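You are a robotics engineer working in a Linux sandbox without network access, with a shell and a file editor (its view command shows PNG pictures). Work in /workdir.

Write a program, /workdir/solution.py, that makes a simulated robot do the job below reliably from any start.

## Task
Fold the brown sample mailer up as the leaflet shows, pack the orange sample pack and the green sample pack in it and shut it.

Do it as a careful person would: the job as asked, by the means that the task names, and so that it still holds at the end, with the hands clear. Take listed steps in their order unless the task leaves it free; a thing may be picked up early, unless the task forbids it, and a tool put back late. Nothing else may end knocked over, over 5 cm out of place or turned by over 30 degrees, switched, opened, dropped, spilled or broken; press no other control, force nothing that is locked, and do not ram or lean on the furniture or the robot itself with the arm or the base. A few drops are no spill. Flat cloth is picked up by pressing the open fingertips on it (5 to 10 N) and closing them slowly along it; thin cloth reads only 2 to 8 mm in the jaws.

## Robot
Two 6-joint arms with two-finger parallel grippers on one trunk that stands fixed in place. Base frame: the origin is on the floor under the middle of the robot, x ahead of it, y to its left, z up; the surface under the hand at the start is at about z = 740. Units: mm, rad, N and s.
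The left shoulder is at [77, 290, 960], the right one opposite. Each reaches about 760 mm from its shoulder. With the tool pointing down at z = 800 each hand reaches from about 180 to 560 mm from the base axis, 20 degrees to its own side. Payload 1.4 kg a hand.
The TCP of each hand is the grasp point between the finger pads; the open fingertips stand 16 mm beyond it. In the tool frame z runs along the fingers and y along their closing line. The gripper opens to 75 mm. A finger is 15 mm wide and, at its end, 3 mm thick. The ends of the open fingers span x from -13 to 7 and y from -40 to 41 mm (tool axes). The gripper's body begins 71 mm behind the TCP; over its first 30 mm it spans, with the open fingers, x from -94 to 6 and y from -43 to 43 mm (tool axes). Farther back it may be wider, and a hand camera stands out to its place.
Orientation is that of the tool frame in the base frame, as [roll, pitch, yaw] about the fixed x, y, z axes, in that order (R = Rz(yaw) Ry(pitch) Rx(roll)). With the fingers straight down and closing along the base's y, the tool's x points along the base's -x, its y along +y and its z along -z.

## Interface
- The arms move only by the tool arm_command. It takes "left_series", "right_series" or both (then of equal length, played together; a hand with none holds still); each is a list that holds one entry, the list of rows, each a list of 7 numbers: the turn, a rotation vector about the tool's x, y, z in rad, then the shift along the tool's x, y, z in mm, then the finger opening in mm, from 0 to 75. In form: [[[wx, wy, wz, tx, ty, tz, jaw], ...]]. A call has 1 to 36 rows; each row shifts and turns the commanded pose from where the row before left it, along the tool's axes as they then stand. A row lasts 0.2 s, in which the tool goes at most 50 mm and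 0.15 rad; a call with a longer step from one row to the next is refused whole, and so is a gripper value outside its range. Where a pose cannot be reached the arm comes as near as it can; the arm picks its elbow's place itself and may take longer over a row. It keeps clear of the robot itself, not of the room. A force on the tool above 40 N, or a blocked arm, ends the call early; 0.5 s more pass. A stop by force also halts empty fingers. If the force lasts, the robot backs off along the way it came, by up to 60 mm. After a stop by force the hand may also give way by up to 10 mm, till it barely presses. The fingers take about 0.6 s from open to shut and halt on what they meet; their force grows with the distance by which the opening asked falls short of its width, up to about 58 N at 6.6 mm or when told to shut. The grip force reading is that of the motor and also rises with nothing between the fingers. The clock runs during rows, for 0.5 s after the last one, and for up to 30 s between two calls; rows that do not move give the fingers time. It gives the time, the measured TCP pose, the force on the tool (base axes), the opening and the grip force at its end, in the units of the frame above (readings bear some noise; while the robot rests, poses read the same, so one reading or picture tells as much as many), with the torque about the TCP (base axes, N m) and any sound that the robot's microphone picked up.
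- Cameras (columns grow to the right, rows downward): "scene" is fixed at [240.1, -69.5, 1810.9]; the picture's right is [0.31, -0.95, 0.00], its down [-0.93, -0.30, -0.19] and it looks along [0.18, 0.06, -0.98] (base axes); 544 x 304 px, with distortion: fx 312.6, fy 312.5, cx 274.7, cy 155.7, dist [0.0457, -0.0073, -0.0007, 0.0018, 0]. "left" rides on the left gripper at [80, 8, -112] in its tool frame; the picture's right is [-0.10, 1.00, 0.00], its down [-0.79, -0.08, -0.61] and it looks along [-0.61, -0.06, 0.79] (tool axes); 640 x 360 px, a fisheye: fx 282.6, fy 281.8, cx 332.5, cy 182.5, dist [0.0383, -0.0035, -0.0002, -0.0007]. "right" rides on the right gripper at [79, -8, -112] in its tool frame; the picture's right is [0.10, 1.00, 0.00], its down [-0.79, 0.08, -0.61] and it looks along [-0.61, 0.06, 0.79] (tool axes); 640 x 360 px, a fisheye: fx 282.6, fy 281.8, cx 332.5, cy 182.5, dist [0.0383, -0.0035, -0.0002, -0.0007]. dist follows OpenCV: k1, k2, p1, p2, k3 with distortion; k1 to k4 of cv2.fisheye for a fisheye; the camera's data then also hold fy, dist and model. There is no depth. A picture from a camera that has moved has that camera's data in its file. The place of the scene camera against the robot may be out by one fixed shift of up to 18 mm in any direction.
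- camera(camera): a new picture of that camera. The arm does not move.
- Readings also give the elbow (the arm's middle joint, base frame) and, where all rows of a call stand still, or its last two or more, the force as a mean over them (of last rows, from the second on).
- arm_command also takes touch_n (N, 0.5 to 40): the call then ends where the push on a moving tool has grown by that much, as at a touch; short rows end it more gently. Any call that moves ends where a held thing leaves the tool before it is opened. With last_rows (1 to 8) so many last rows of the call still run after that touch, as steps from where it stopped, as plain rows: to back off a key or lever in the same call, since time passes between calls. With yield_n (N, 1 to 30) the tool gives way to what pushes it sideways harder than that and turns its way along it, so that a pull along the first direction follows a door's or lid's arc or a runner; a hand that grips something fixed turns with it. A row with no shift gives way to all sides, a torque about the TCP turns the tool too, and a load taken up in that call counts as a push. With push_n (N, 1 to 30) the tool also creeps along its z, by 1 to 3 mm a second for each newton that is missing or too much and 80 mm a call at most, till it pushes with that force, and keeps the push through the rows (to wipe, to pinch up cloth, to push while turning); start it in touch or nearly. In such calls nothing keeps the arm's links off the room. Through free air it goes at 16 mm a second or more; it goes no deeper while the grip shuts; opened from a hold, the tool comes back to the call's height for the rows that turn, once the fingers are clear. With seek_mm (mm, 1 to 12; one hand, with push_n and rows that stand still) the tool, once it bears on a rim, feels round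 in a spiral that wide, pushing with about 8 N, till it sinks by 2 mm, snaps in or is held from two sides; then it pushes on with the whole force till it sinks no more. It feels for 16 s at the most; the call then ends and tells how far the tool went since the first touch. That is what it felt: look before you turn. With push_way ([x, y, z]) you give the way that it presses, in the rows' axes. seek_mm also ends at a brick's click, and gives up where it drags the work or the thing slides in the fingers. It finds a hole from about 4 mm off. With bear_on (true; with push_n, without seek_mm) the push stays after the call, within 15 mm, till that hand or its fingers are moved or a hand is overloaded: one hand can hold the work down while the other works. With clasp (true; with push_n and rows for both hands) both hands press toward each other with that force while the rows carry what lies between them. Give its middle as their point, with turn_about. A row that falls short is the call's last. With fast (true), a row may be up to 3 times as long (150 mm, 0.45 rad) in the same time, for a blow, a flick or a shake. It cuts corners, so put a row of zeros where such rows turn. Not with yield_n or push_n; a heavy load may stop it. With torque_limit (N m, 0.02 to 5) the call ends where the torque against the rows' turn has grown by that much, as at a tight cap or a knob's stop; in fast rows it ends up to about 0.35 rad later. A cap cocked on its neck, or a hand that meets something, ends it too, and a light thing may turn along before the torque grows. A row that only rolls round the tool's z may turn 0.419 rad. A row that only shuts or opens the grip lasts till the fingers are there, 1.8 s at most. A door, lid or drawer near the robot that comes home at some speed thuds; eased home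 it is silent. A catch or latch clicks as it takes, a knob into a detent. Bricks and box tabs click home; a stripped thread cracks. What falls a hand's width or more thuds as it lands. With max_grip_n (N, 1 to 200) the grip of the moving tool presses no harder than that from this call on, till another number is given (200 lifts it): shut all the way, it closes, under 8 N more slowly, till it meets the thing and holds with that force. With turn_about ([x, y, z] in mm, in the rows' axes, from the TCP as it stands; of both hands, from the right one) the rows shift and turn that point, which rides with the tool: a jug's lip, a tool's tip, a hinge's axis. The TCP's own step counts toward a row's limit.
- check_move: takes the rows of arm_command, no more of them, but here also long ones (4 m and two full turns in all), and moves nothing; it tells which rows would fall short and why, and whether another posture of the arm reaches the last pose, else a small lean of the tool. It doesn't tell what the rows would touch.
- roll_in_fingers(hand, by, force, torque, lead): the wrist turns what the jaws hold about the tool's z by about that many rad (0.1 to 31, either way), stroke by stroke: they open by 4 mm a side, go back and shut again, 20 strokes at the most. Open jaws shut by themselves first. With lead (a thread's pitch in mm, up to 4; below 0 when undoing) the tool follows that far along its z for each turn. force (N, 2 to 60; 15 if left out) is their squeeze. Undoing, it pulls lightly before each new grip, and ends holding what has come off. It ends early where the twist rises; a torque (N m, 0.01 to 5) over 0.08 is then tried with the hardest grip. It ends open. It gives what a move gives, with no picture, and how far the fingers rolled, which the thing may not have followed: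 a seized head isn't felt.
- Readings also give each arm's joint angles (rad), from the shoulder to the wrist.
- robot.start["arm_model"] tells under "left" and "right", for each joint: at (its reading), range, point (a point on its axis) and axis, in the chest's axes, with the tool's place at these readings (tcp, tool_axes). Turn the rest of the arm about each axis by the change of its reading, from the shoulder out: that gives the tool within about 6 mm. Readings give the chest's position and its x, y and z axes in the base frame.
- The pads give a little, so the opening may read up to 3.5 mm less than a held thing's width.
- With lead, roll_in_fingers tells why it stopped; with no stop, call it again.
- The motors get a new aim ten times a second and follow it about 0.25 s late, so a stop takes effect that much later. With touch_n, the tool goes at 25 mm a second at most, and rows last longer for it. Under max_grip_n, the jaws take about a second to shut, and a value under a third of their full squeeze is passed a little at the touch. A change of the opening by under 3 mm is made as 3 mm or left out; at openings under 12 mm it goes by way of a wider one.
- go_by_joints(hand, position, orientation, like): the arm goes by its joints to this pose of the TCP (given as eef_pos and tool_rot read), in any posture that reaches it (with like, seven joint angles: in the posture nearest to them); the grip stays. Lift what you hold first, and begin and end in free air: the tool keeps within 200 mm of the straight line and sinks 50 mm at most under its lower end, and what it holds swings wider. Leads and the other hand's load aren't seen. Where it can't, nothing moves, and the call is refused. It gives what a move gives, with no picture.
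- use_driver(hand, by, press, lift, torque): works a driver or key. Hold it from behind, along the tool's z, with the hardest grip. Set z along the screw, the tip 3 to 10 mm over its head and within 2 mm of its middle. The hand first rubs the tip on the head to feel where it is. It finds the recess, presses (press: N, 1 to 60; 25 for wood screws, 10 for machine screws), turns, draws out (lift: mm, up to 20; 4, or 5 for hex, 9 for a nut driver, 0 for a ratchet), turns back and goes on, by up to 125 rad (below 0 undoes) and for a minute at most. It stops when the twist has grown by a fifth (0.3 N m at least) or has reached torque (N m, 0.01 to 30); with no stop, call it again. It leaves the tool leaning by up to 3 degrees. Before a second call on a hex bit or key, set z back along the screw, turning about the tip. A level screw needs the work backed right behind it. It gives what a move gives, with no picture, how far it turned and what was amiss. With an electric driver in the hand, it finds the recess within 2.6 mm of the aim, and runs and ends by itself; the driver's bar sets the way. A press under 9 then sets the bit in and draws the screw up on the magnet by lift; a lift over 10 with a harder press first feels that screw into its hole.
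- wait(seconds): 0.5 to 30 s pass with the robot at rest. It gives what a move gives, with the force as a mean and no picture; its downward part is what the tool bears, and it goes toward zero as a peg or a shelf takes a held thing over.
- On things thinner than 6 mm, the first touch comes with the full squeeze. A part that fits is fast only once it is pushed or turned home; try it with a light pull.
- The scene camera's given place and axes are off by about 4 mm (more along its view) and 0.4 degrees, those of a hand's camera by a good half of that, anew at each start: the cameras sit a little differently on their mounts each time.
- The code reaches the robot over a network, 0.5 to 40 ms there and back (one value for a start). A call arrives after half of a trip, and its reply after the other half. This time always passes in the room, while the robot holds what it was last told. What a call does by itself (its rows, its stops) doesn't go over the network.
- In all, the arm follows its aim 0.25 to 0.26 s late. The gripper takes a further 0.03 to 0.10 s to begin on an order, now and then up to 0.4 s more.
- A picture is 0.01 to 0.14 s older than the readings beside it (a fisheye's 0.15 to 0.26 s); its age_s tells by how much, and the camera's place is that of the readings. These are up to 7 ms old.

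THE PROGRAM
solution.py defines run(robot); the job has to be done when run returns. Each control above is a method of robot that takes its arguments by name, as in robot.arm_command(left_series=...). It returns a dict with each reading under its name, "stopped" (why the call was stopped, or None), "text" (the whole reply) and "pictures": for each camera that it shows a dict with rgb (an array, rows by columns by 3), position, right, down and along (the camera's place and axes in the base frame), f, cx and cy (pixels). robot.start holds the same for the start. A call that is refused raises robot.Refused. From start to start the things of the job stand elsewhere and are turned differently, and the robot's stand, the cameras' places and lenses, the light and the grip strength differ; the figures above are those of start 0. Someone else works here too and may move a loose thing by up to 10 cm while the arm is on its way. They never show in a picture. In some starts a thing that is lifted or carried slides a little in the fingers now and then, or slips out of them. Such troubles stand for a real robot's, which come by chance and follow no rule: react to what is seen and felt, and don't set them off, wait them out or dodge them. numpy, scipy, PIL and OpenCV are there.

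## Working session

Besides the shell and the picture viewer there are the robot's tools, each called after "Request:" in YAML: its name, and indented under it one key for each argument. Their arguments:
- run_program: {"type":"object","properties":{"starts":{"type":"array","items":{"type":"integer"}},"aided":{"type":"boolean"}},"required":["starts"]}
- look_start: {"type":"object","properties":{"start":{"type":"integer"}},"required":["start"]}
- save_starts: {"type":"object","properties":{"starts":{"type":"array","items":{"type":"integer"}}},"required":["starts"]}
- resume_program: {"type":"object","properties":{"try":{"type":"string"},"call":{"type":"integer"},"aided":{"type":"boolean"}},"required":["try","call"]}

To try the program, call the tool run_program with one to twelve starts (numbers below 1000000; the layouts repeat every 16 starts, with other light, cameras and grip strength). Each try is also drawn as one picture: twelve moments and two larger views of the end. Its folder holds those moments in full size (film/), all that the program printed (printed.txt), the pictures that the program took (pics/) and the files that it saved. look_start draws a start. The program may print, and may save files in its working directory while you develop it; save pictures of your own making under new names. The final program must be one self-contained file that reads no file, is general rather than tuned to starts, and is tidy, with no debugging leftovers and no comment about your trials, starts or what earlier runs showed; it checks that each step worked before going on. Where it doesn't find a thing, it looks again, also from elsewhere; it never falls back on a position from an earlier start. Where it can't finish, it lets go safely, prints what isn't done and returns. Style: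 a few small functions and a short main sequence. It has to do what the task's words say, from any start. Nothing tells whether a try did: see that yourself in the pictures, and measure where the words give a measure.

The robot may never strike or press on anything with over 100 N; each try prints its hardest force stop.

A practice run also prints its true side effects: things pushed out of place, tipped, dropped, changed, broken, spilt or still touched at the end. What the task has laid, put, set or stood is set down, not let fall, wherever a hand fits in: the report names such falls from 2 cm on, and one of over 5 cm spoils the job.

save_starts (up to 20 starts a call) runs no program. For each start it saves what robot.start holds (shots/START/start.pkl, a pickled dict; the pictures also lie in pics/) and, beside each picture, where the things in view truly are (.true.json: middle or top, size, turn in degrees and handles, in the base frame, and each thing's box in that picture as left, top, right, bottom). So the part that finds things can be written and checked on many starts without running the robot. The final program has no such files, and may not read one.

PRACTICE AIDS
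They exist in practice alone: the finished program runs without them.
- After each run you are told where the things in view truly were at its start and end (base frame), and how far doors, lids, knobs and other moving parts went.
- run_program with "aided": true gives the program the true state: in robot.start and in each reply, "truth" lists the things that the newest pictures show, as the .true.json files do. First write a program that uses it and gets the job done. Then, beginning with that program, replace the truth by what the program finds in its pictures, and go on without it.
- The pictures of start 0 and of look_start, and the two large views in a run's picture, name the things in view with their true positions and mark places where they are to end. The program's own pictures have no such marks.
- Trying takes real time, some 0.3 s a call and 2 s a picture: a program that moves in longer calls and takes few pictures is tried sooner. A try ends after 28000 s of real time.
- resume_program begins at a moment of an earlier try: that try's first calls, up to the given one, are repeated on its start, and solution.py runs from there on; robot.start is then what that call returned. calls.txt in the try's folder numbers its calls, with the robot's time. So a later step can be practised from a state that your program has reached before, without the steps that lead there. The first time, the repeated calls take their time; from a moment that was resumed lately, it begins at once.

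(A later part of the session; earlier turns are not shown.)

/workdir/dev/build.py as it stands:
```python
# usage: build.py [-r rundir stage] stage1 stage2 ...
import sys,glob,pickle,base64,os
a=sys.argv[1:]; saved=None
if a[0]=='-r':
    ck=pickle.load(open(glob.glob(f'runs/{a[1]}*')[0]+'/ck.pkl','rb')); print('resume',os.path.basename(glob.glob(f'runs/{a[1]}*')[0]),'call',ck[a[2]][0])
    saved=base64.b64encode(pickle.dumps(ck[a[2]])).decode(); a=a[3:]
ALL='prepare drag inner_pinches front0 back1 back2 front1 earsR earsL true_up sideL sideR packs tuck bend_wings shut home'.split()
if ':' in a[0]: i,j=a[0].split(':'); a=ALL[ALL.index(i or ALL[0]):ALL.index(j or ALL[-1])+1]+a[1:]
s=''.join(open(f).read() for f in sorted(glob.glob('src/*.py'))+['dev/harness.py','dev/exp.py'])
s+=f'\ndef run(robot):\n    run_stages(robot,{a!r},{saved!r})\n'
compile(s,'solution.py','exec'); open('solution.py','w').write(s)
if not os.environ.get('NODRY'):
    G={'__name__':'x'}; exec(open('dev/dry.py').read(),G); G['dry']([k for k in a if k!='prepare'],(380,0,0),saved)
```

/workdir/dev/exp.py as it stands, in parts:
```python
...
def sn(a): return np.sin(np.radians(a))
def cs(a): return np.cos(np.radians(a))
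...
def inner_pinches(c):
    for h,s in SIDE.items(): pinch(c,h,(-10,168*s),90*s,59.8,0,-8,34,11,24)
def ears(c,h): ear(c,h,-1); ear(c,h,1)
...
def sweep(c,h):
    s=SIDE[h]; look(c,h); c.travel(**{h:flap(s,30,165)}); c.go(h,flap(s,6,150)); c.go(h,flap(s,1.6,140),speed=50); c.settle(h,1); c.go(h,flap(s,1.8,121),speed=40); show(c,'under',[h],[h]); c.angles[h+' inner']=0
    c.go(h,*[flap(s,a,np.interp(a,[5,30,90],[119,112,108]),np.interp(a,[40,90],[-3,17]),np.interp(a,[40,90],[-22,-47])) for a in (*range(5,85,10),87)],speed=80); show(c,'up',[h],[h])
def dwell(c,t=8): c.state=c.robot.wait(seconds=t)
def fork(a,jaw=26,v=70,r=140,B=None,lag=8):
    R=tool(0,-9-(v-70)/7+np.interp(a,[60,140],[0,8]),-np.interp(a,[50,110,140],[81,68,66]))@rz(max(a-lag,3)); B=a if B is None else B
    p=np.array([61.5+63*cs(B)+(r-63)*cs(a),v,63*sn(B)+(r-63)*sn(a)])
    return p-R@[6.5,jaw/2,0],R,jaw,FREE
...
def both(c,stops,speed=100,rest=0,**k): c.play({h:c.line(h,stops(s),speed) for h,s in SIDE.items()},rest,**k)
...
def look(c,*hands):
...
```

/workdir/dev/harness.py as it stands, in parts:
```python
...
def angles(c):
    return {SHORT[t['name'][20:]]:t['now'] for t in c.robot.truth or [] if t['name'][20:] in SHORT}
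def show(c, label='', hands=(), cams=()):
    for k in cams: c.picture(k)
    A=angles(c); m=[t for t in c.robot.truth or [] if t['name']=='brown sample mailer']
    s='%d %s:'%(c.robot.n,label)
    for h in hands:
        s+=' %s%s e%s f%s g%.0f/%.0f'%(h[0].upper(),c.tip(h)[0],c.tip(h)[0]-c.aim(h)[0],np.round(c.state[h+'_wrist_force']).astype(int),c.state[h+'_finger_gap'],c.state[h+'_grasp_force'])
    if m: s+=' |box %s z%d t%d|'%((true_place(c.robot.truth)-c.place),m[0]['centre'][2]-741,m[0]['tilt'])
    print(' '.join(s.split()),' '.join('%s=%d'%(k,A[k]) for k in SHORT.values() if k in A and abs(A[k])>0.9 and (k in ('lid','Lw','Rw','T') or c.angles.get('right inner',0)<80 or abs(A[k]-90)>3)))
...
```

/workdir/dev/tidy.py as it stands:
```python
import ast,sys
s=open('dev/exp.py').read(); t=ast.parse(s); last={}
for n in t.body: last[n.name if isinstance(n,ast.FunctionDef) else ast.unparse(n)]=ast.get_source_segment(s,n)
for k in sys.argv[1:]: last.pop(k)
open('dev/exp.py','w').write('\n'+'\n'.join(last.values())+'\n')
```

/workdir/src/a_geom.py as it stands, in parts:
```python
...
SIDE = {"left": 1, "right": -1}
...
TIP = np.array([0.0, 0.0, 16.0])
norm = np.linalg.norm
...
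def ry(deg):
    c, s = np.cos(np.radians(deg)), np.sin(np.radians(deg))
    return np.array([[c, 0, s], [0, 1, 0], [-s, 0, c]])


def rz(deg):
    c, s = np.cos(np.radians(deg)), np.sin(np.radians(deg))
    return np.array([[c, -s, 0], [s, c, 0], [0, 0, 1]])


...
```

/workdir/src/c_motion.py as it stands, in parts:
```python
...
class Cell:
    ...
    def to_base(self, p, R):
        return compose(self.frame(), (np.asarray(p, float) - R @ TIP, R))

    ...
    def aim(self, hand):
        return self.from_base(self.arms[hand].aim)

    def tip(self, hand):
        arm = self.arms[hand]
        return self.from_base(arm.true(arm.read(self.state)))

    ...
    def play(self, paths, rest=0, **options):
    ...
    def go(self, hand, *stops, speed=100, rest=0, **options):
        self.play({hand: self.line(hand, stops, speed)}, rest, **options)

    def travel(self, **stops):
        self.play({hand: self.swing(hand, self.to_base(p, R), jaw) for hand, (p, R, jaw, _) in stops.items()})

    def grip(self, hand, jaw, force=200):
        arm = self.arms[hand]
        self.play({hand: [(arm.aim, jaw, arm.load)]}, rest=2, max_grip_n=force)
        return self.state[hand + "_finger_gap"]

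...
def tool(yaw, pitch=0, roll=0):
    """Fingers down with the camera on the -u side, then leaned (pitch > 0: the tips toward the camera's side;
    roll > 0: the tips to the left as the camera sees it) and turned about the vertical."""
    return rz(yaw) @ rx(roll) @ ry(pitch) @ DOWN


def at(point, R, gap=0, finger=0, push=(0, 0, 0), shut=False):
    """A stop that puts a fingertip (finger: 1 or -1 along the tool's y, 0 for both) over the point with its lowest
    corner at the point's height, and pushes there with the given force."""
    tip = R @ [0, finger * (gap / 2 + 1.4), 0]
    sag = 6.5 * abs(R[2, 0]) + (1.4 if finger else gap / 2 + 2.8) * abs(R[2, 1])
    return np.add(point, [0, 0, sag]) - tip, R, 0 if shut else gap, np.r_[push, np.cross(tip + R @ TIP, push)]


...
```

Request:
run_program:
  starts: [0,6,10]
  aided: true

```text
start 0: the program ran to its end; ended at 266 s after 185 calls; force stops 0; side effects: none; picture: runs/098_start0/film.png
truly, at the start (base frame, mm): brown sample mailer middle [307.0, -7.0, 741.0], turned -90.0 degrees; orange sample pack middle [333.0, 301.0, 749.0], turned -58.0 degrees; brown sample mailer inside top [311.0, -7.0, 743.0], turned -90.0 degrees; green sample pack middle [406.0, -346.0, 749.0], turned 161.0 degrees; brown sample mailer left outer wall middle [306.0, 123.0, 741.0], turned to 0.0 degrees (shut 90.0, open 0.0); brown sample mailer left wall top middle [306.0, 158.0, 741.0], turned to 0.0 degrees (shut 90.0, open 0.0); brown sample mailer right wall top middle [308.0, -172.0, 741.0], turned to 0.0 degrees (shut 90.0, open 0.0); brown sample mailer right inner wall middle [308.0, -206.0, 741.0], turned to 0.0 degrees (shut 90.0, open 0.0); brown sample mailer right outer wall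 middle [308.0, -137.0, 741.0], turned to 0.0 degrees (shut 90.0, open 0.0); brown sample mailer left inner wall middle [306.0, 192.0, 741.0], turned to 0.0 degrees (shut 90.0, open 0.0); brown sample mailer right back ear middle [400.0, -129.0, 741.0], turned to 0.0 degrees (shut 90.0, open 0.0); brown sample mailer left back ear middle [398.0, 116.0, 741.0], turned to 0.0 degrees (shut 90.0, open 0.0); brown sample mailer left front ear middle [215.0, 115.0, 741.0], turned to -0.0 degrees (shut 90.0, open 0.0); brown sample mailer right front ear middle [216.0, -130.0, 741.0], turned to -0.0 degrees (shut 90.0, open 0.0); brown sample mailer right lid wing middle [493.0, -116.0, 741.0], turned to 0.0 degrees (shut 90.0, open 0.0); brown sample mailer back wall middle [400.0, -6.0, 741.0], turned to -0.0 degrees (shut 90.0, open 0.0)
truly, at the end (base frame, mm): brown sample mailer middle [356.0, -2.0, 741.0], turned -88.0 degrees; orange sample pack middle [369.0, 433.0, 749.0], turned 0.0 degrees; brown sample mailer inside top [360.0, -2.0, 743.0], turned -88.0 degrees; green sample pack middle [406.0, -381.0, 749.0], turned 179.0 degrees; brown sample mailer front wall middle [264.0, -5.0, 748.0], turned to 12.4 degrees (shut 90.0, open 0.0); brown sample mailer right front ear middle [269.0, -127.0, 748.0], turned to 0.0 degrees (shut 90.0, open 0.0); brown sample mailer left inner wall middle [350.0, 196.0, 749.0], turned to 13.8 degrees (shut 90.0, open 0.0); brown sample mailer left lid wing middle [465.0, 112.0, 842.0], turned to 1.5 degrees (shut 90.0, open 0.0); brown sample mailer left wall top middle [351.0, 163.0, 742.0], turned to -0.2 degrees (shut 90.0, open 0.0); brown sample mailer left outer wall middle [352.0, 128.0, 742.0], turned to 0.2 degrees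 (shut 90.0, open 0.0); brown sample mailer right outer wall middle [361.0, -132.0, 742.0], turned to 0.5 degrees (shut 90.0, open 0.0); brown sample mailer left back ear middle [437.0, 123.0, 761.0], turned to 0.1 degrees (shut 90.0, open 0.0); brown sample mailer left front ear middle [261.0, 118.0, 748.0], turned to 0.1 degrees (shut 90.0, open 0.0); brown sample mailer right wall top middle [362.0, -166.0, 742.0], turned to -1.3 degrees (shut 90.0, open 0.0); brown sample mailer right inner wall middle [363.0, -200.0, 747.0], turned to 10.9 degrees (shut 90.0, open 0.0); brown sample mailer back wall middle [442.0, 1.0, 762.0], turned to 39.3 degrees (shut 90.0, open 0.0)
truly, parts that move: brown sample mailer left outer wall turns from 90 (shut) to 0 (open) degrees: 0 at the start, -0.1 to 0.8 on the way, 0.2 at the end; brown sample mailer left wall top turns from 90 (shut) to 0 (open) degrees: 0 at the start, -0.2 to 3.2 on the way, -0.2 at the end; brown sample mailer right wall top turns from 90 (shut) to 0 (open) degrees: 0 at the start, -3.2 to 2.6 on the way, -1.3 at the end; brown sample mailer right inner wall turns from 90 (shut) to 0 (open) degrees: 0 at the start, 0 to 35 on the way, 10.9 at the end; brown sample mailer right outer wall turns from 90 (shut) to 0 (open) degrees: 0 at the start, -0.9 to 0.7 on the way, 0.5 at the end; brown sample mailer left inner wall turns from 90 (shut) to 0 (open) degrees: 0 at the start, 0 to 35.5 on the way, 13.8 at the end; brown sample mailer right back ear turns from 90 (shut) to 0 (open) degrees: 0 at the start, 0 to 0 on the way, 0 at the end; brown sample mailer left back ear turns from 90 (shut) to 0 (open) degrees: 0 at the start, 0 to 0.1 on the way, 0.1 at the end
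", line 1, in <module>
  File "solution.py", line 629, in front1
  File "solution.py", line 424, in travel
  File "solution.py", line 416, in play
<run_path>.Failed: a move was stopped: out of reach

start 6: the program ran to its end; ended at 238 s after 153 calls; force stops 1, the hardest at 43 N; side effects: sample mailer is still touched; sample mailer lid is still touched; sample mailer left dust is still touched; picture: runs/098_start6/film.png
truly, at the start (base frame, mm): brown sample mailer middle [453.0, -95.0, 741.0], turned -147.0 degrees; orange sample pack middle [387.0, 337.0, 749.0], turned 98.0 degrees; brown sample mailer inside top [455.0, -98.0, 743.0], turned -147.0 degrees; green sample pack middle [380.0, -372.0, 749.0], turned 84.0 degrees; brown sample mailer front wall middle [402.0, -17.0, 741.0], turned to 0.0 degrees (shut 90.0, open 0.0); brown sample mailer right front ear middle [300.0, -85.0, 741.0], turned to -0.0 degrees (shut 90.0, open 0.0); brown sample mailer right inner wall middle [287.0, -204.0, 741.0], turned to 0.0 degrees (shut 90.0, open 0.0); brown sample mailer right wall top middle [315.0, -185.0, 741.0], turned to 0.0 degrees (shut 90.0, open 0.0); brown sample mailer left front ear middle [505.0, 49.0, 741.0], turned to -0.0 degrees (shut 90.0, open 0.0); brown sample mailer right outer wall middle [344.0, -166.0, 741.0], turned to 0.0 degrees (shut 90.0, open 0.0); brown sample mailer right back ear middle [401.0, -239.0, 741.0], turned to 0.0 degrees (shut 90.0, open 0.0); brown sample mailer right lid wing middle [462.0, -311.0, 741.0], turned to 0.0 degrees (shut 90.0, open 0.0); brown sample mailer back wall middle [504.0, -173.0, 741.0], turned to -0.0 degrees (shut 90.0, open 0.0); brown sample mailer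 left outer wall middle [562.0, -24.0, 741.0], turned to 0.0 degrees (shut 90.0, open 0.0); brown sample mailer left wall top middle [591.0, -5.0, 741.0], turned to 0.0 degrees (shut 90.0, open 0.0); brown sample mailer lid middle [554.0, -249.0, 741.0], turned to 0.0 degrees (shut 90.0, open 0.0)
truly, at the end (base frame, mm): brown sample mailer middle [380.0, -10.0, 741.0], turned -97.0 degrees; brown sample mailer inside top [384.0, -10.0, 743.0], turned -97.0 degrees; green sample pack middle [397.0, -380.0, 749.0], turned 1.0 degrees; brown sample mailer left lid wing middle [461.0, 92.0, 865.0], turned to -1.5 degrees (shut 90.0, open 0.0); brown sample mailer front wall middle [288.0, 2.0, 748.0], turned to 12.3 degrees (shut 90.0, open 0.0); brown sample mailer lid middle [447.0, -18.0, 864.0], turned to 7.4 degrees (shut 90.0, open 0.0); brown sample mailer right front ear middle [274.0, -120.0, 748.0], turned to 0.1 degrees (shut 90.0, open 0.0); brown sample mailer right outer wall middle [364.0, -139.0, 742.0], turned to 0.4 degrees (shut 90.0, open 0.0); brown sample mailer tuck flap middle [445.0, -18.0, 952.0], turned to 0.0 degrees (shut 90.0, open 0.0); brown sample mailer back wall middle [444.0, -17.0, 773.0], turned to 83.6 degrees (shut 90.0, open 0.0); brown sample mailer left back ear middle [459.0, 104.0, 772.0], turned to 0.0 degrees (shut 90.0, open 0.0); brown sample mailer right back ear middle [429.0, -139.0, 772.0], turned to 0.0 degrees (shut 90.0, open 0.0); brown sample mailer right wall top middle [360.0, -173.0, 742.0], turned to -0.1 degrees (shut 90.0, open 0.0); brown sample mailer left front ear middle [304.0, 123.0, 748.0], turned to 0.0 degrees (shut 90.0, open 0.0); brown sample mailer left outer wall middle [395.0, 119.0,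 742.0], turned to 0.3 degrees (shut 90.0, open 0.0); brown sample mailer right lid wing middle [433.0, -127.0, 865.0], turned to 0.0 degrees (shut 90.0, open 0.0)
truly, parts that move: brown sample mailer front wall turns from 90 (shut) to 0 (open) degrees: 0 at the start, 0 to 47.6 on the way, 12.3 at the end; brown sample mailer right front ear turns from 90 (shut) to 0 (open) degrees: -0 at the start, -0 to 0.1 on the way, 0.1 at the end; brown sample mailer right inner wall turns from 90 (shut) to 0 (open) degrees: 0 at the start, 0 to 11.5 on the way, 11.5 at the end; brown sample mailer right wall top turns from 90 (shut) to 0 (open) degrees: 0 at the start, -0.4 to 0.4 on the way, -0.1 at the end; brown sample mailer left front ear turns from 90 (shut) to 0 (open) degrees: -0 at the start, -0 to -0 on the way, 0 at the end; brown sample mailer right outer wall turns from 90 (shut) to 0 (open) degrees: 0 at the start, 0 to 1.2 on the way, 0.4 at the end; brown sample mailer right back ear turns from 90 (shut) to 0 (open) degrees: 0 at the start, 0 to 0 on the way, 0 at the end; brown sample mailer right lid wing turns from 90 (shut) to 0 (open) degrees: 0 at the start, 0 to 0 on the way, 0 at the end
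File "solution.py", line 416, in play
<run_path>.Failed: a move was stopped: stopped in row 16 (left hand): the force on the tool passed its limit at 43 N (the readings are from after the stop); the

start 10: the program ran to its end; ended at 528 s after 319 calls; force stops 0; side effects: sample mailer is still touched; picture: runs/098_start10/film.png
truly, at the start (base frame, mm): brown sample mailer middle [390.0, 101.0, 741.0], turned -78.0 degrees; orange sample pack middle [412.0, 478.0, 749.0], turned 130.0 degrees; brown sample mailer inside top [394.0, 102.0, 743.0], turned -78.0 degrees; green sample pack middle [466.0, -183.0, 749.0], turned 16.0 degrees; brown sample mailer right front ear middle [327.0, -39.0, 741.0], turned to -0.0 degrees (shut 90.0, open 0.0); brown sample mailer left outer wall middle [362.0, 228.0, 741.0], turned to 0.0 degrees (shut 90.0, open 0.0); brown sample mailer left wall top middle [355.0, 262.0, 741.0], turned to 0.0 degrees (shut 90.0, open 0.0); brown sample mailer left front ear middle [275.0, 200.0, 741.0], turned to -0.0 degrees (shut 90.0, open 0.0); brown sample mailer left inner wall middle [347.0, 295.0, 741.0], turned to 0.0 degrees (shut 90.0, open 0.0); brown sample mailer front wall middle [300.0, 81.0, 741.0], turned to 0.0 degrees (shut 90.0, open 0.0); brown sample mailer right outer wall middle [419.0, -26.0, 741.0], turned to 0.0 degrees (shut 90.0, open 0.0); brown sample mailer right wall top middle [426.0, -60.0, 741.0], turned to 0.0 degrees (shut 90.0, open 0.0); brown sample mailer left back ear middle [454.0, 240.0, 741.0], turned to 0.0 degrees (shut 90.0, open 0.0); brown sample mailer right inner wall middle [433.0, -94.0, 741.0], turned to 0.0 degrees (shut 90.0, open 0.0); brown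 sample mailer back wall middle [481.0, 121.0, 741.0], turned to -0.0 degrees (shut 90.0, open 0.0); brown sample mailer right back ear middle [506.0, 1.0, 741.0], turned to 0.0 degrees (shut 90.0, open 0.0)
truly, at the end (base frame, mm): brown sample mailer middle [351.0, 17.0, 741.0], turned -78.0 degrees; orange sample pack middle [354.0, 434.0, 749.0], turned 1.0 degrees; brown sample mailer inside top [355.0, 17.0, 743.0], turned -78.0 degrees; green sample pack middle [410.0, -384.0, 749.0], turned 0.0 degrees; brown sample mailer right front ear middle [338.0, -83.0, 771.0], turned to 90.8 degrees (shut 90.0, open 0.0); brown sample mailer front wall middle [292.0, 4.0, 773.0], turned to 92.2 degrees (shut 90.0, open 0.0); brown sample mailer right outer wall middle [377.0, -111.0, 742.0], turned to 0.0 degrees (shut 90.0, open 0.0); brown sample mailer back wall middle [442.0, 36.0, 745.0], turned to 7.1 degrees (shut 90.0, open 0.0); brown sample mailer left inner wall middle [310.0, 211.0, 747.0], turned to 11.0 degrees (shut 90.0, open 0.0); brown sample mailer right back ear middle [463.0, -82.0, 757.0], turned to 25.2 degrees (shut 90.0, open 0.0); brown sample mailer right wall top middle [385.0, -145.0, 742.0], turned to 0.1 degrees (shut 90.0, open 0.0); brown sample mailer left wall top middle [317.0, 178.0, 742.0], turned to -0.0 degrees (shut 90.0, open 0.0); brown sample mailer left front ear middle [300.0, 98.0, 771.0], turned to 99.6 degrees (shut 90.0, open 0.0); brown sample mailer left outer wall middle [324.0, 144.0, 742.0], turned to 0.0 degrees (shut 90.0, open 0.0); brown sample mailer right inner wall middle [392.0, -178.0, 746.0], turned to 7.8 degrees (shut 90.0, open 0.0); brown sample mailer lid middle [510.0, 50.0, 795.0], turned to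 42.7 degrees (shut 90.0, open 0.0)
truly, parts that move: brown sample mailer right front ear turns from 90 (shut) to 0 (open) degrees: -0 at the start, -71.5 to 154.6 on the way, 90.8 at the end; brown sample mailer left outer wall turns from 90 (shut) to 0 (open) degrees: 0 at the start, -0.1 to 0.8 on the way, 0 at the end; brown sample mailer left wall top turns from 90 (shut) to 0 (open) degrees: 0 at the start, 0 to 5 on the way, -0 at the end; brown sample mailer left front ear turns from 90 (shut) to 0 (open) degrees: -0 at the start, -71.5 to 168.9 on the way, 99.6 at the end; brown sample mailer left inner wall turns from 90 (shut) to 0 (open) degrees: 0 at the start, 0 to 32.2 on the way, 11 at the end; brown sample mailer front wall turns from 90 (shut) to 0 (open) degrees: 0 at the start, 0 to 159 on the way, 92.2 at the end; brown sample mailer right outer wall turns from 90 (shut) to 0 (open) degrees: 0 at the start, -0.1 to 0.7 on the way, 0 at the end; brown sample mailer right wall top turns from 90 (shut) to 0 (open) degrees: 0 at the start, -0.4 to 13.3 on the way, 0.1 at the end
tion.py", line 796, in side
  File "solution.py", line 647, in sweep
  File "solution.py", line 421, in go
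  File "solution.py", line 416, in play
<run_path>.Failed: a move was stopped: out of reach
```

```bash
cd /workdir && cat > dev/p.sh <<'EOF'
#!/bin/bash
# p.sh run stage_from stage_to [width] : log lines of these stages
for d in /workdir/runs/$1*; do echo "# $(basename $d)"; awk -v a="$2" -v b="${3:-$2}" '/^==/{if($2==a)p=1; else if(q)p=0; if($2==b)q=1; next} p&&!/ after /' $d/log.txt | grep -v '  File\|Traceback' | sed -E 's/([0-9])\.[0-9]?/\1/g; s/\[ /[/g; s/ +\]/]/g; s/ +/ /g; s/ z[01] t0//; s/\|box /|/' | cut -c1-${4:-170}; done
EOF
dev/p.sh 098 drag back2
```

```text
# 098_start0
off [72 7 -1]
64 down: L[-2 102 2] e[-3 2 -2] f[0 1 19] g0/42 R[-4 -100 4] e[-3 -0 -0] f[-1 -2 20] g0/44 |[0 0 -0]| 
65 dragged: L[-34 102 3] e[-35 2 -2] f[-8 0 15] g0/42 R[-36 -106 3] e[-35 -6 -1] f[-8 -2 14] g0/44 |[-39 -4 0]| 
70 LOOK: |[-27 -4 0]| 
off [27 4 0]
73 down: L[-4 101 2] e[-4 1 -2] f[0 1 18] g0/39 R[-2 -101 3] e[-2 -1 -1] f[-1 0 16] g0/44 |[0 -0 -0]| 
74 dragged: L[-27 99 3] e[-27 -0 -1] f[-8 0 11] g0/39 R[-27 -105 3] e[-27 -5 -2] f[-8 -1 17] g0/45 |[-26 -4 -0]| 
79 LOOK: |[-20 -3 0]| 
off [20 3 0]
82 down: L[-3 101 2] e[-3 1 -2] f[0 2 17] g0/45 R[-1 -103 3] e[-1 -3 -1] f[-1 -2 17] g0/42 |[-0 0 0]| 
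83 dragged: L[-19 101 3] e[-19 1 -2] f[-6 1 16] g0/44 R[-19 -106 3] e[-19 -6 -1] f[-6 -2 14] g0/41 |[-20 -3 0]| 
88 LOOK: |[-17 -3 0]| 
96 shut: L[-13 198 -1] e[-3 6 -3] f[2 -3 28] g69/7 |[-0 -0 0]| 
98 rolled: L[-12 189 18] e[-2 -3 -4] f[0 -2 24] g62/13 |[-0 -1 0]| Lt=3 Li=35
102 up: L[-9 200 75] e[0 2 2] f[1 -1 -2] g75/0 |[0 -2 0]| Li=13
106 LOOK: |[0 -3 0]| Li=13
115 shut: R[-17 -198 -2] e[-7 -6 -4] f[0 -4 30] g67/13 |[0 0 0]| Li=13
117 rolled: R[-18 -187 17] e[-8 4 -5] f[-1 2 31] g65/10 |[0 1 0]| Li=13 Rt=2 Ri=35
121 up: R[-10 -199 72] e[-0 -1 -1] f[-1 0 -2] g75/0 |[1 1 0]| Li=13 Rt=-1 Ri=10
125 LOOK: |[1 1 1]| Li=13 Rt=-1 Ri=10
135 shut: R[-96 26 -3] e[-9 -8 -6] f[-4 -2 33] g66/10 |[-0 0 -0]| Li=13 Rt=-1 Ri=10
137 rolled: R[-82 29 19] e[0 -5 -8] f[5 -1 27] g59/16 |[-0 0 -0]| Li=13 Rt=-1 Ri=10 F=46
141 up: R[-97 34 73] e[-4 -0 -0] f[3 3 0] g75/0 |[-1 1 -0]| Li=13 Rt=-1 Ri=10 F=20
145 LOOK: |[-2 1 -1]| Li=13 Rt=-1 Ri=10
147 seesaw: R[-74 -23 10] e[-7 -8 -3] f[-2 -6 29] g74/0 |[-0 -0 0] z11 t10| Li=13 Rt=-1 Ri=10 F=10
151 deep: L[191 67 66] e[-3 -1 0] f[4 -1 -3] g26/0 |[-1 -1 0] z16 t14| Rt=-1 Ri=10 F=13 Lw=1
154 held: R[-52 -27 -0] e[-11 -12 -6] f[0 -3 29] g20/0 |[-2 -0 0]| Rt=-1 F=12 B=19 lid=7 Lw=7
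157 top: L[79 66 144] e[3 -1 3] f[-4 0 1] g13/1 |[-2 -0 0]| Rt=-1 F=12 B=75 lid=8 Lw=1
159 grip: L[78 67 143] e[1 -0 3] f[-4 0 0] g2/58 |[-2 -0 0]| Rt=-1 F=12 B=75 lid=10 Lw=1
162 over: L[75 67 119] e[54 -0 10] f[8 4 14] g2/58 |[-2 -0 0]| Rt=-1 F=12 B=47 lid=54
26 22 19 17 14 12 10 8 1 174 dwelt: L[80 73 95] e[65 5 0] f[11 -1 4] g2/58 |[-5 2 1]| Rt=-1 F=12 B=19 lid=85
178 out: L[90 179 144] e[0 1 0] f[3 0 -2] g60/0 |[-5 2 1]| Li=13 Rt=-1 Ri=10 F=12 B=39 Lw=1
# 098_start10
off [-10 -100 -11]
62 down: L[6 100 3] e[-4 0 -2] f[1 0 15] g0/35 R[-15 -101 1] e[-4 -1 -4] f[2 1 13] g0/33 |[0 0 0]| 
63 dragged: L[0 118 2] e[-9 19 -3] f[-2 6 14] g0/35 R[-14 -97 1] e[-3 1 -3] f[3 4 2] g0/33 |[8 27 7]| 
68 LOOK: |[8 24 7]| 
off [-8 -24 -7]
71 down: L[0 102 2] e[-5 2 -2] f[-2 0 7] g0/35 R[-12 -104 0] e[-5 -4 -4] f[1 1 14] g0/35 |[0 0 -0]| 
72 dragged: L[-3 112 2] e[-9 12 -2] f[-2 4 9] g0/35 R[-6 -97 1] e[0 2 -3] f[3 4 1] g0/35 |[4 12 4]| 
77 LOOK: |[4 11 4]| 
off [-4 -11 -4]
80 down: L[-1 103 2] e[-5 3 -2] f[0 0 9] g0/39 R[-10 -104 0] e[-6 -4 -4] f[-2 -1 8] g0/33 |[-0 0 -0]| 
81 dragged: L[-4 109 2] e[-8 9 -2] f[-3 4 9] g0/38 R[-2 -100 1] e[1 -0 -3] f[4 4 2] g0/33 |[3 9 3]| 
86 LOOK: |[4 8 4]| 
96 shut: L[-17 198 -3] e[-7 6 -5] f[2 0 29] g68/7 |[-0 0 -0]| 
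98 rolled: L[-17 186 15] e[-7 -5 -7] f[0 -2 29] g66/7 |[-0 0 -0]| Lt=5 Li=31
102 up: L[-10 201 72] e[-0 3 -0] f[3 -2 -1] g75/0 |[-1 5 -0]| Li=11
106 LOOK: |[-1 4 -0]| Li=11
115 shut: R[-15 -198 -5] e[-5 -5 -7] f[2 1 24] g69/10 |[0 0 -0]| Li=11
117 rolled: R[-13 -189 16] e[-3 2 -5] f[-1 2 28] g66/8 |[0 0 -0]| Li=11 Rt=13 Ri=25
121 up: R[-8 -200 72] e[1 -2 -0] f[0 0 -2] g74/0 |[0 5 -0]| Li=11 Ri=7
125 LOOK: |[0 5 -0]| Li=11 Ri=7
135 shut: R[-95 26 -6] e[-8 -8 -9] f[0 0 25] g73/7 |[0 -0 -0]| Li=11 Ri=7
137 rolled: R[-80 31 20] e[2 -3 -8] f[3 0 28] g62/12 |[2 -0 -0]| Li=11 Ri=7 F=48
141 up: R[-95 33 73] e[-2 -1 -0] f[3 4 -1] g75/0 |[-4 2 0]| Li=11 Ri=7 F=21
145 LOOK: |[-4 2 0]| Li=11 Ri=7
147 seesaw: R[-77 -25 6] e[-9 -10 -7] f[-2 -4 20] g75/0 |[-2 -2 0] z12 t10| Li=11 Ri=7 F=10
151 deep: L[192 67 65] e[-2 -1 -1] f[4 -1 -3] g27/0 |[-3 -2 0] z18 t16| Ri=7 F=15 Lw=1
154 held: R[-57 -27 -2] e[-15 -12 -7] f[1 -1 26] g20/0 |[-6 -2 0]| F=12 B=21 lid=7 Lw=8
157 top: L[79 66 142] e[3 -1 1] f[-3 0 0] g14/1 |[-6 -2 0]| F=12 B=74 lid=8 Lw=1
159 grip: L[76 67 141] e[0 -0 0] f[1 1 3] g2/50 |[-6 -2 0]| F=12 B=72 lid=15 Lw=1 T=1
162 over: L[70 66 117] e[50 -1 8] f[9 5 15] g2/50 |[-6 -2 0]| F=12 B=45 lid=56 Lw=1
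24 21 19 17 14 8 6 0 173 dwelt: L[74 73 93] e[59 5 -0] f[9 1 7] g3/50 |[-12 -0 3]| F=12 B=18 lid=86
177 out: L[87 178 142] e[-2 0 -2] f[3 0 -2] g60/0 |[-12 -0 3]| Li=11 Ri=7 F=12 B=37 Lw=1
# 098_start6
off [-72 95 57]
58 down: L[-50 84 1] e[-2 -3 -3] f[2 -2 16] g0/43 R[46 -92 0] e[-1 -4 -4] f[0 0 6] g0/42 |[0 -0 1]| 
59 dragged: L[-46 91 0] e[1 3 -4] f[5 -1 1] g0/43 R[36 -106 -0] e[-11 -19 -5] f[-4 -4 12] g0/42 |[25 -17 -24]| 
64 LOOK: |[24 -16 -24]| 
off [-24 16 24]
67 down: L[-25 99 0] e[-4 1 -4] f[0 0 12] g0/38 R[17 -104 0] e[-3 -7 -5] f[1 1 6] g0/41 |[0 0 -0]| 
68 dragged: L[-14 98 0] e[6 0 -4] f[4 -2 3] g0/38 R[5 -109 0] e[-15 -11 -5] f[-4 -4 7] g0/41 |[12 -6 -14]| 
73 LOOK: |[12 -5 -13]| 
off [-12 5 13]
76 down: L[-16 100 0] e[-4 1 -4] f[2 0 14] g0/37 R[7 -105 0] e[-4 -5 -5] f[-1 -1 5] g0/44 |[-0 0 -0]| 
77 dragged: L[-4 99 0] e[7 0 -4] f[5 -1 3] g0/38 R[-1 -107 0] e[-13 -8 -5] f[-4 -2 8] g0/43 |[5 -2 -9]| 
82 LOOK: |[5 -2 -8]| 
92 shut: L[-17 198 -5] e[-7 6 -7] f[1 0 27] g70/12 |[-0 -2 0]| 
94 rolled: L[-16 190 16] e[-6 -1 -6] f[1 -2 25] g65/13 |[0 -3 0]| Lt=3 Li=33
98 up: L[-9 199 73] e[0 1 0] f[0 -1 -2] g75/0 |[-0 -4 0]| Li=12
102 LOOK: |[-0 -4 0]| Li=12
109 shut: R[-16 -199 -3] e[-6 -7 -5] f[1 0 19] g66/7 |[-0 -0 -0]| Li=12
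111 rolled: R[-15 -187 14] e[-5 4 -8] f[0 3 18] g56/0 |[-0 0 -0]| Li=12 Ri=11
115 up: R[-9 -198 73] e[0 -0 0] f[3 1 -1] g74/0 |[-0 0 -0]| Li=12 Ri=11
119 LOOK: |[0 0 0]| Li=12 Ri=11
127 shut: R[-100 26 -7] e[-12 -8 -10] f[0 1 26] g73/11 |[1 -0 0]| Li=12 Ri=11
129 rolled: R[-83 28 18] e[-1 -6 -10] f[2 0 25] g62/2 |[3 -0 -0]| Li=12 Ri=11 F=46
133 up: R[-96 34 72] e[-3 -0 -0] f[1 3 -1] g74/0 |[4 -0 -0]| Li=12 Ri=11 F=19
137 LOOK: |[4 -1 0]| Li=12 Ri=11
139 seesaw: R[-75 -28 5] e[-7 -13 -8] f[-1 -4 23] g74/0 |[-2 -2 0] z10 t9| Li=12 Ri=11 F=8
143 deep: L[193 68 64] e[-0 -0 -2] f[6 -1 -3] g26/0 |[-3 -2 0] z14 t13| Lo=1 Ro=1 Ri=11 F=12 Lw=1
146 held: R[-58 -32 -4] e[-16 -17 -9] f[1 -1 26] g20/0 |[-9 -1 0]| F=12 B=16 lid=7 Lw=7
149 top: L[78 68 142] e[2 -0 1] f[-4 0 2] g14/0 |[-9 -1 0]| F=12 B=73 lid=7 Lw=1
151 grip: L[76 68 142] e[0 0 1] f[5 0 7] g2/56 |[-9 -1 0]| F=12 B=72 lid=13 Lw=-1
 [call 153 stopped: stopped in row 16 (left hand): the force on the tool passed it]
```

```bash
cd /workdir && grep -h "top:\|grip:\|over:\|dwelt\|out:" runs/069*/printed.txt runs/070*/printed.txt | cut -c1-220 | head -9; dev/p.sh 098_start10 front1 earsL | head -14; ls runs/098_start0/pics | grep png | tail -14 | tr '\n' ' '
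```

```text
92 top: L[ 82.4 67.5 142.1] e[ 5.9 -0.5 1.6] f[-4 -1 0] g14/0 |box [-4. -0.2 0.7] z0 t0| F=11 B=74 lid=7 Lw=1
94 grip: L[ 77. 68.2 140. ] e[ 0.5 0.2 -0.4] f[6 1 3] g2/56 |box [-4. -0.2 0.7] z0 t0| F=11 B=75 lid=11 Lw=1
97 over: L[ 43.1 66. 130. ] e[10. -2. 13.7] f[ 0 10 13] g2/56 |box [-4. -0.2 0.7] z0 t0| F=11 B=117 lid=-39
119 dwelt: L[22.2 69.4 93.7] e[-1.7 1.4 -7.8] f[ 0 1 12] g2/56 |box [-3.8 -0.5 0.4] z0 t0| F=11 B=159 LBe=-73 RBe=-73 lid=-85
124 out: L[ 89.5 177.4 140.9] e[-0.3 -0.6 -3.6] f[ 3 1 -2] g60/0 |box [-3. -1. 0.] z0 t0| Li=13 F=11 B=88 LBe=-40 RBe=-40 Lw=1
97 over: L[ 21.5 67.7 113.6] e[ 1.2 -0.3 4.7] f[ 0 8 15] g2/56 |box [-4. -0.2 0.7] z0 t0| F=11 B=141 LBe=-13 RBe=-13 lid=-61
21 18 16 13 8 5 3 3 2 2 110 dwelt: L[14.1 67.5 94.9] e[-0.2 -0.5 0.2] f[ 1 8 16] g2/55 |box [-4. -0.2 0.7] z0 t0| F=11 B=161 LBe=-78 RBe=-78 lid=-82
114 out: L[ 87.7 179.4 142.1] e[-2. 1.4 -2.4] f[ 3 1 -2] g60/0 |box [-2.5 -1.2 -0.2] z0 t0| Li=13 F=11 B=90 LBe=-45 RBe=-45 Lw=1
122 over: R[-24.1 -21.5 39.9] e[3.2 3.5 1.8] f[-6 -1 5] g0/38 |box [0. 0. 0.] z0 t0| Li=13 F=135 B=90 LFe=-1 RFe=-1 LBe=-45 RBe=-45 lid=-37 Lw=1
# 098_start10
183 LOOK: |[-10 -0 3]| Li=11 Ri=7 lid=48 Lw=1
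186 hold: L[4 53 -3] e[-15 8 -10] f[1 3 26] g0/34 |[-0 -0 0]| Li=11 F=12 B=37 lid=48 Lw=1
189 over: R[-28 -26 38] e[-1 -1 -0] f[-8 -2 6] g0/35 |[-0 -0 0]| Li=11 F=137 B=37 LFe=-3 RFe=-3 Lw=1
18 7 4 4 2 2 2 1 2 1 200 pressed: R[-20 -27 19] e[-2 -2 -4] f[-3 -1 11] g0/36 |[-0 -0 0]| Li=11 F=159 B=37 LFe=-71 RFe=-71 Lw=1
203 dwelt: R[-19 -24 21] e[-1 0 -2] f[-2 -2 6] g0/36 |[-0 -0 0]| Li=11 F=158 B=37 LFe=-71 RFe=-71 Lw=1
206 out: R[-74 -22 101] e[3 2 1] f[1 1 -2] g0/36 |[-0 -0 0]| Li=11 F=94 B=37 LFe=-40 RFe=-40 lid=48 Lw=1
211 LOOK: |[-0 -0 0]| Li=11 F=94 B=37 LFe=-40 RFe=-40 lid=48 Lw=1
216 ear: R[-42 -61 12] e[0 -1 0] f[4 0 -3] g0/35 |[1 0 0]| Li=11 Ri=7 F=87 B=36 LFe=-40 RFe=154
219 out: |[1 0 0]| Li=11 Ri=7 F=87 B=36 LFe=-40 RFe=91
223 LOOK: |[1 0 0]| Li=11 F=87 B=36 LFe=-40 RFe=91 lid=48 Lw=1
228 ear: R[44 -61 12] e[-2 -1 -1] f[-2 -2 3] g0/34 |[-7 0 -4]| F=87 B=31 LFe=-40 RFe=91 RBe=19 lid=44
231 out: |[-7 0 -4]| Ri=7 F=87 B=31 LFe=-40 RFe=91 RBe=24
237 LOOK: |[-6 0 -3]| Li=11 Ri=7 LFe=-40 RBe=24 lid=44 Lw=1
165_right.png 167_left.png 168_right.png 169_scene.png 176_left.png 179_left.png 183_left.png 185_left.png 188_left.png 201_left.png 206_left.png 210_left.png 211_right.png 212_scene.png 
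```

```bash
cd /workdir && sed -i 's/59.8,0,-8,34,11,24/59.8,0,-8,40,11,24/; s/c.go(h,flap(s,1.6,140),speed=50); c.settle(h,1); c.go(h,flap(s,1.8,121),speed=40)/c.go(h,flap(s,0.8,140),speed=40); c.settle(h,1); c.go(h,flap(s,0.9,122),speed=40)/' dev/exp.py && cat >> dev/exp.py <<'EOF'

def lidgrip(B,a,jaw=0,f=0,v=68,d=77,lean=28):
    p=np.array([61.5+63*cs(B)+d*cs(a),v,1.5+63*sn(B)+d*sn(a)]); R=ry(-a)@tool(0,lean,-90); F=f*np.array([-sn(B),0,cs(B)])
    return p,R,jaw,np.r_[F,np.cross(R@TIP-[d*cs(a),0,d*sn(a)],F)]
def back2(c,top=164,a=80):
    h='left'; c.angles.update(back=156,lid=-81); B,f=88,6
    for _ in range(30):
        c.go(h,lidgrip(B,np.interp(B,[80,105,150],[87,76,a]),0,f),speed=40); lag=(c.aim(h)[0]-c.tip(h)[0])@[-sn(B),0,cs(B)]+0.25*f; print('%d:%.0f/%.0f'%(B,lag,f),end=' ')
        if B==top and (lag<2 or f>27): break
        f=np.clip(f+np.interp(B,[110,150],[0.25,0.5])*np.clip(lag,-6,10),3,28); B=min(top,B+10*(lag<8))
    print(); show(c,'over',[h],[h])
    c.go(h,lidgrip(top,a,0,10)); dwell(c,7); show(c,'dwelt',[h],[h]); c.angles.update(back=94,lid=-30)
    c.go(h,*[lidgrip(B,a) for B in range(154,93,-5)],speed=60); c.grip(h,40)
    c.go(h,fork(72,50,B=94,lag=0),fork(50,60,B=94,lag=0),fork(50,60,190,B=94,lag=0)); show(c,'out',[h],[h]); c.angles.update({'back':92,'lid':-42,'left back ear':-45,'right back ear':-45})
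def drag(c,goal=(384,0,0),f=12):
    for _ in range(5):
        start=c.place.copy(); d=np.array(goal)-start
        if norm(d*[1,1,3])<6: break
        P=lambda s,z,push=(0,0,0),t=0: at(rz(-d[2]/2-start[2])@[0,100*s,z],tool(-90*s-start[2]-d[2]*t,-15),push=push)
        c.travel(**{h:P(s,60) for h,s in SIDE.items()}); both(c,lambda s:[P(s,12)]); both(c,lambda s:[P(s,4),P(s,3,(0,0,-f))],30); show(c,'down',SIDE)
        paths={h:[] for h in SIDE}; spot={s:c.tip(h)[0] for h,s in SIDE.items()}; push={s:np.array([0.,0,-f]) for s in spot}
        for t in np.linspace(0,1,int(norm(d*[1,1,2])/10)+3):
            c.place=start+d*t
            for h,s in SIDE.items(): paths[h].append((c.to_base(*P(s,3,t=t)[:2]),0,c.arms[h].load))
        c.play(paths)
        for _ in range(7):
            miss={s:(spot[s]-c.tip(h)[0]+0.8*push[s])*[1,1,0] for h,s in SIDE.items()}; print(*[m[:2].round() for m in miss.values()],end=';')
            if max(map(norm,miss.values()))<2.5: break
            for s in push: push[s]+=np.clip(0.17*miss[s],-5,5)
            both(c,lambda s:[P(s,3,push[s],1)],rest=1)
        print(); show(c,'dragged',SIDE); both(c,lambda s:[P(s,3,(0,0,-f),1),P(s,4,t=1),P(s,60,t=1)]); look(c)
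EOF
python3 dev/tidy.py; python3 dev/build.py : | grep -E "body|room|cam|arm|table|time" | sed -E 's/[lr]fin:[a-z ]*: -?[0-9]+,? ?//g' | cut -c1-150
```

```text
deep {table: -2}
over {body: 10}
under {arm: 9}
off {roomr: 4, }
time 627
```

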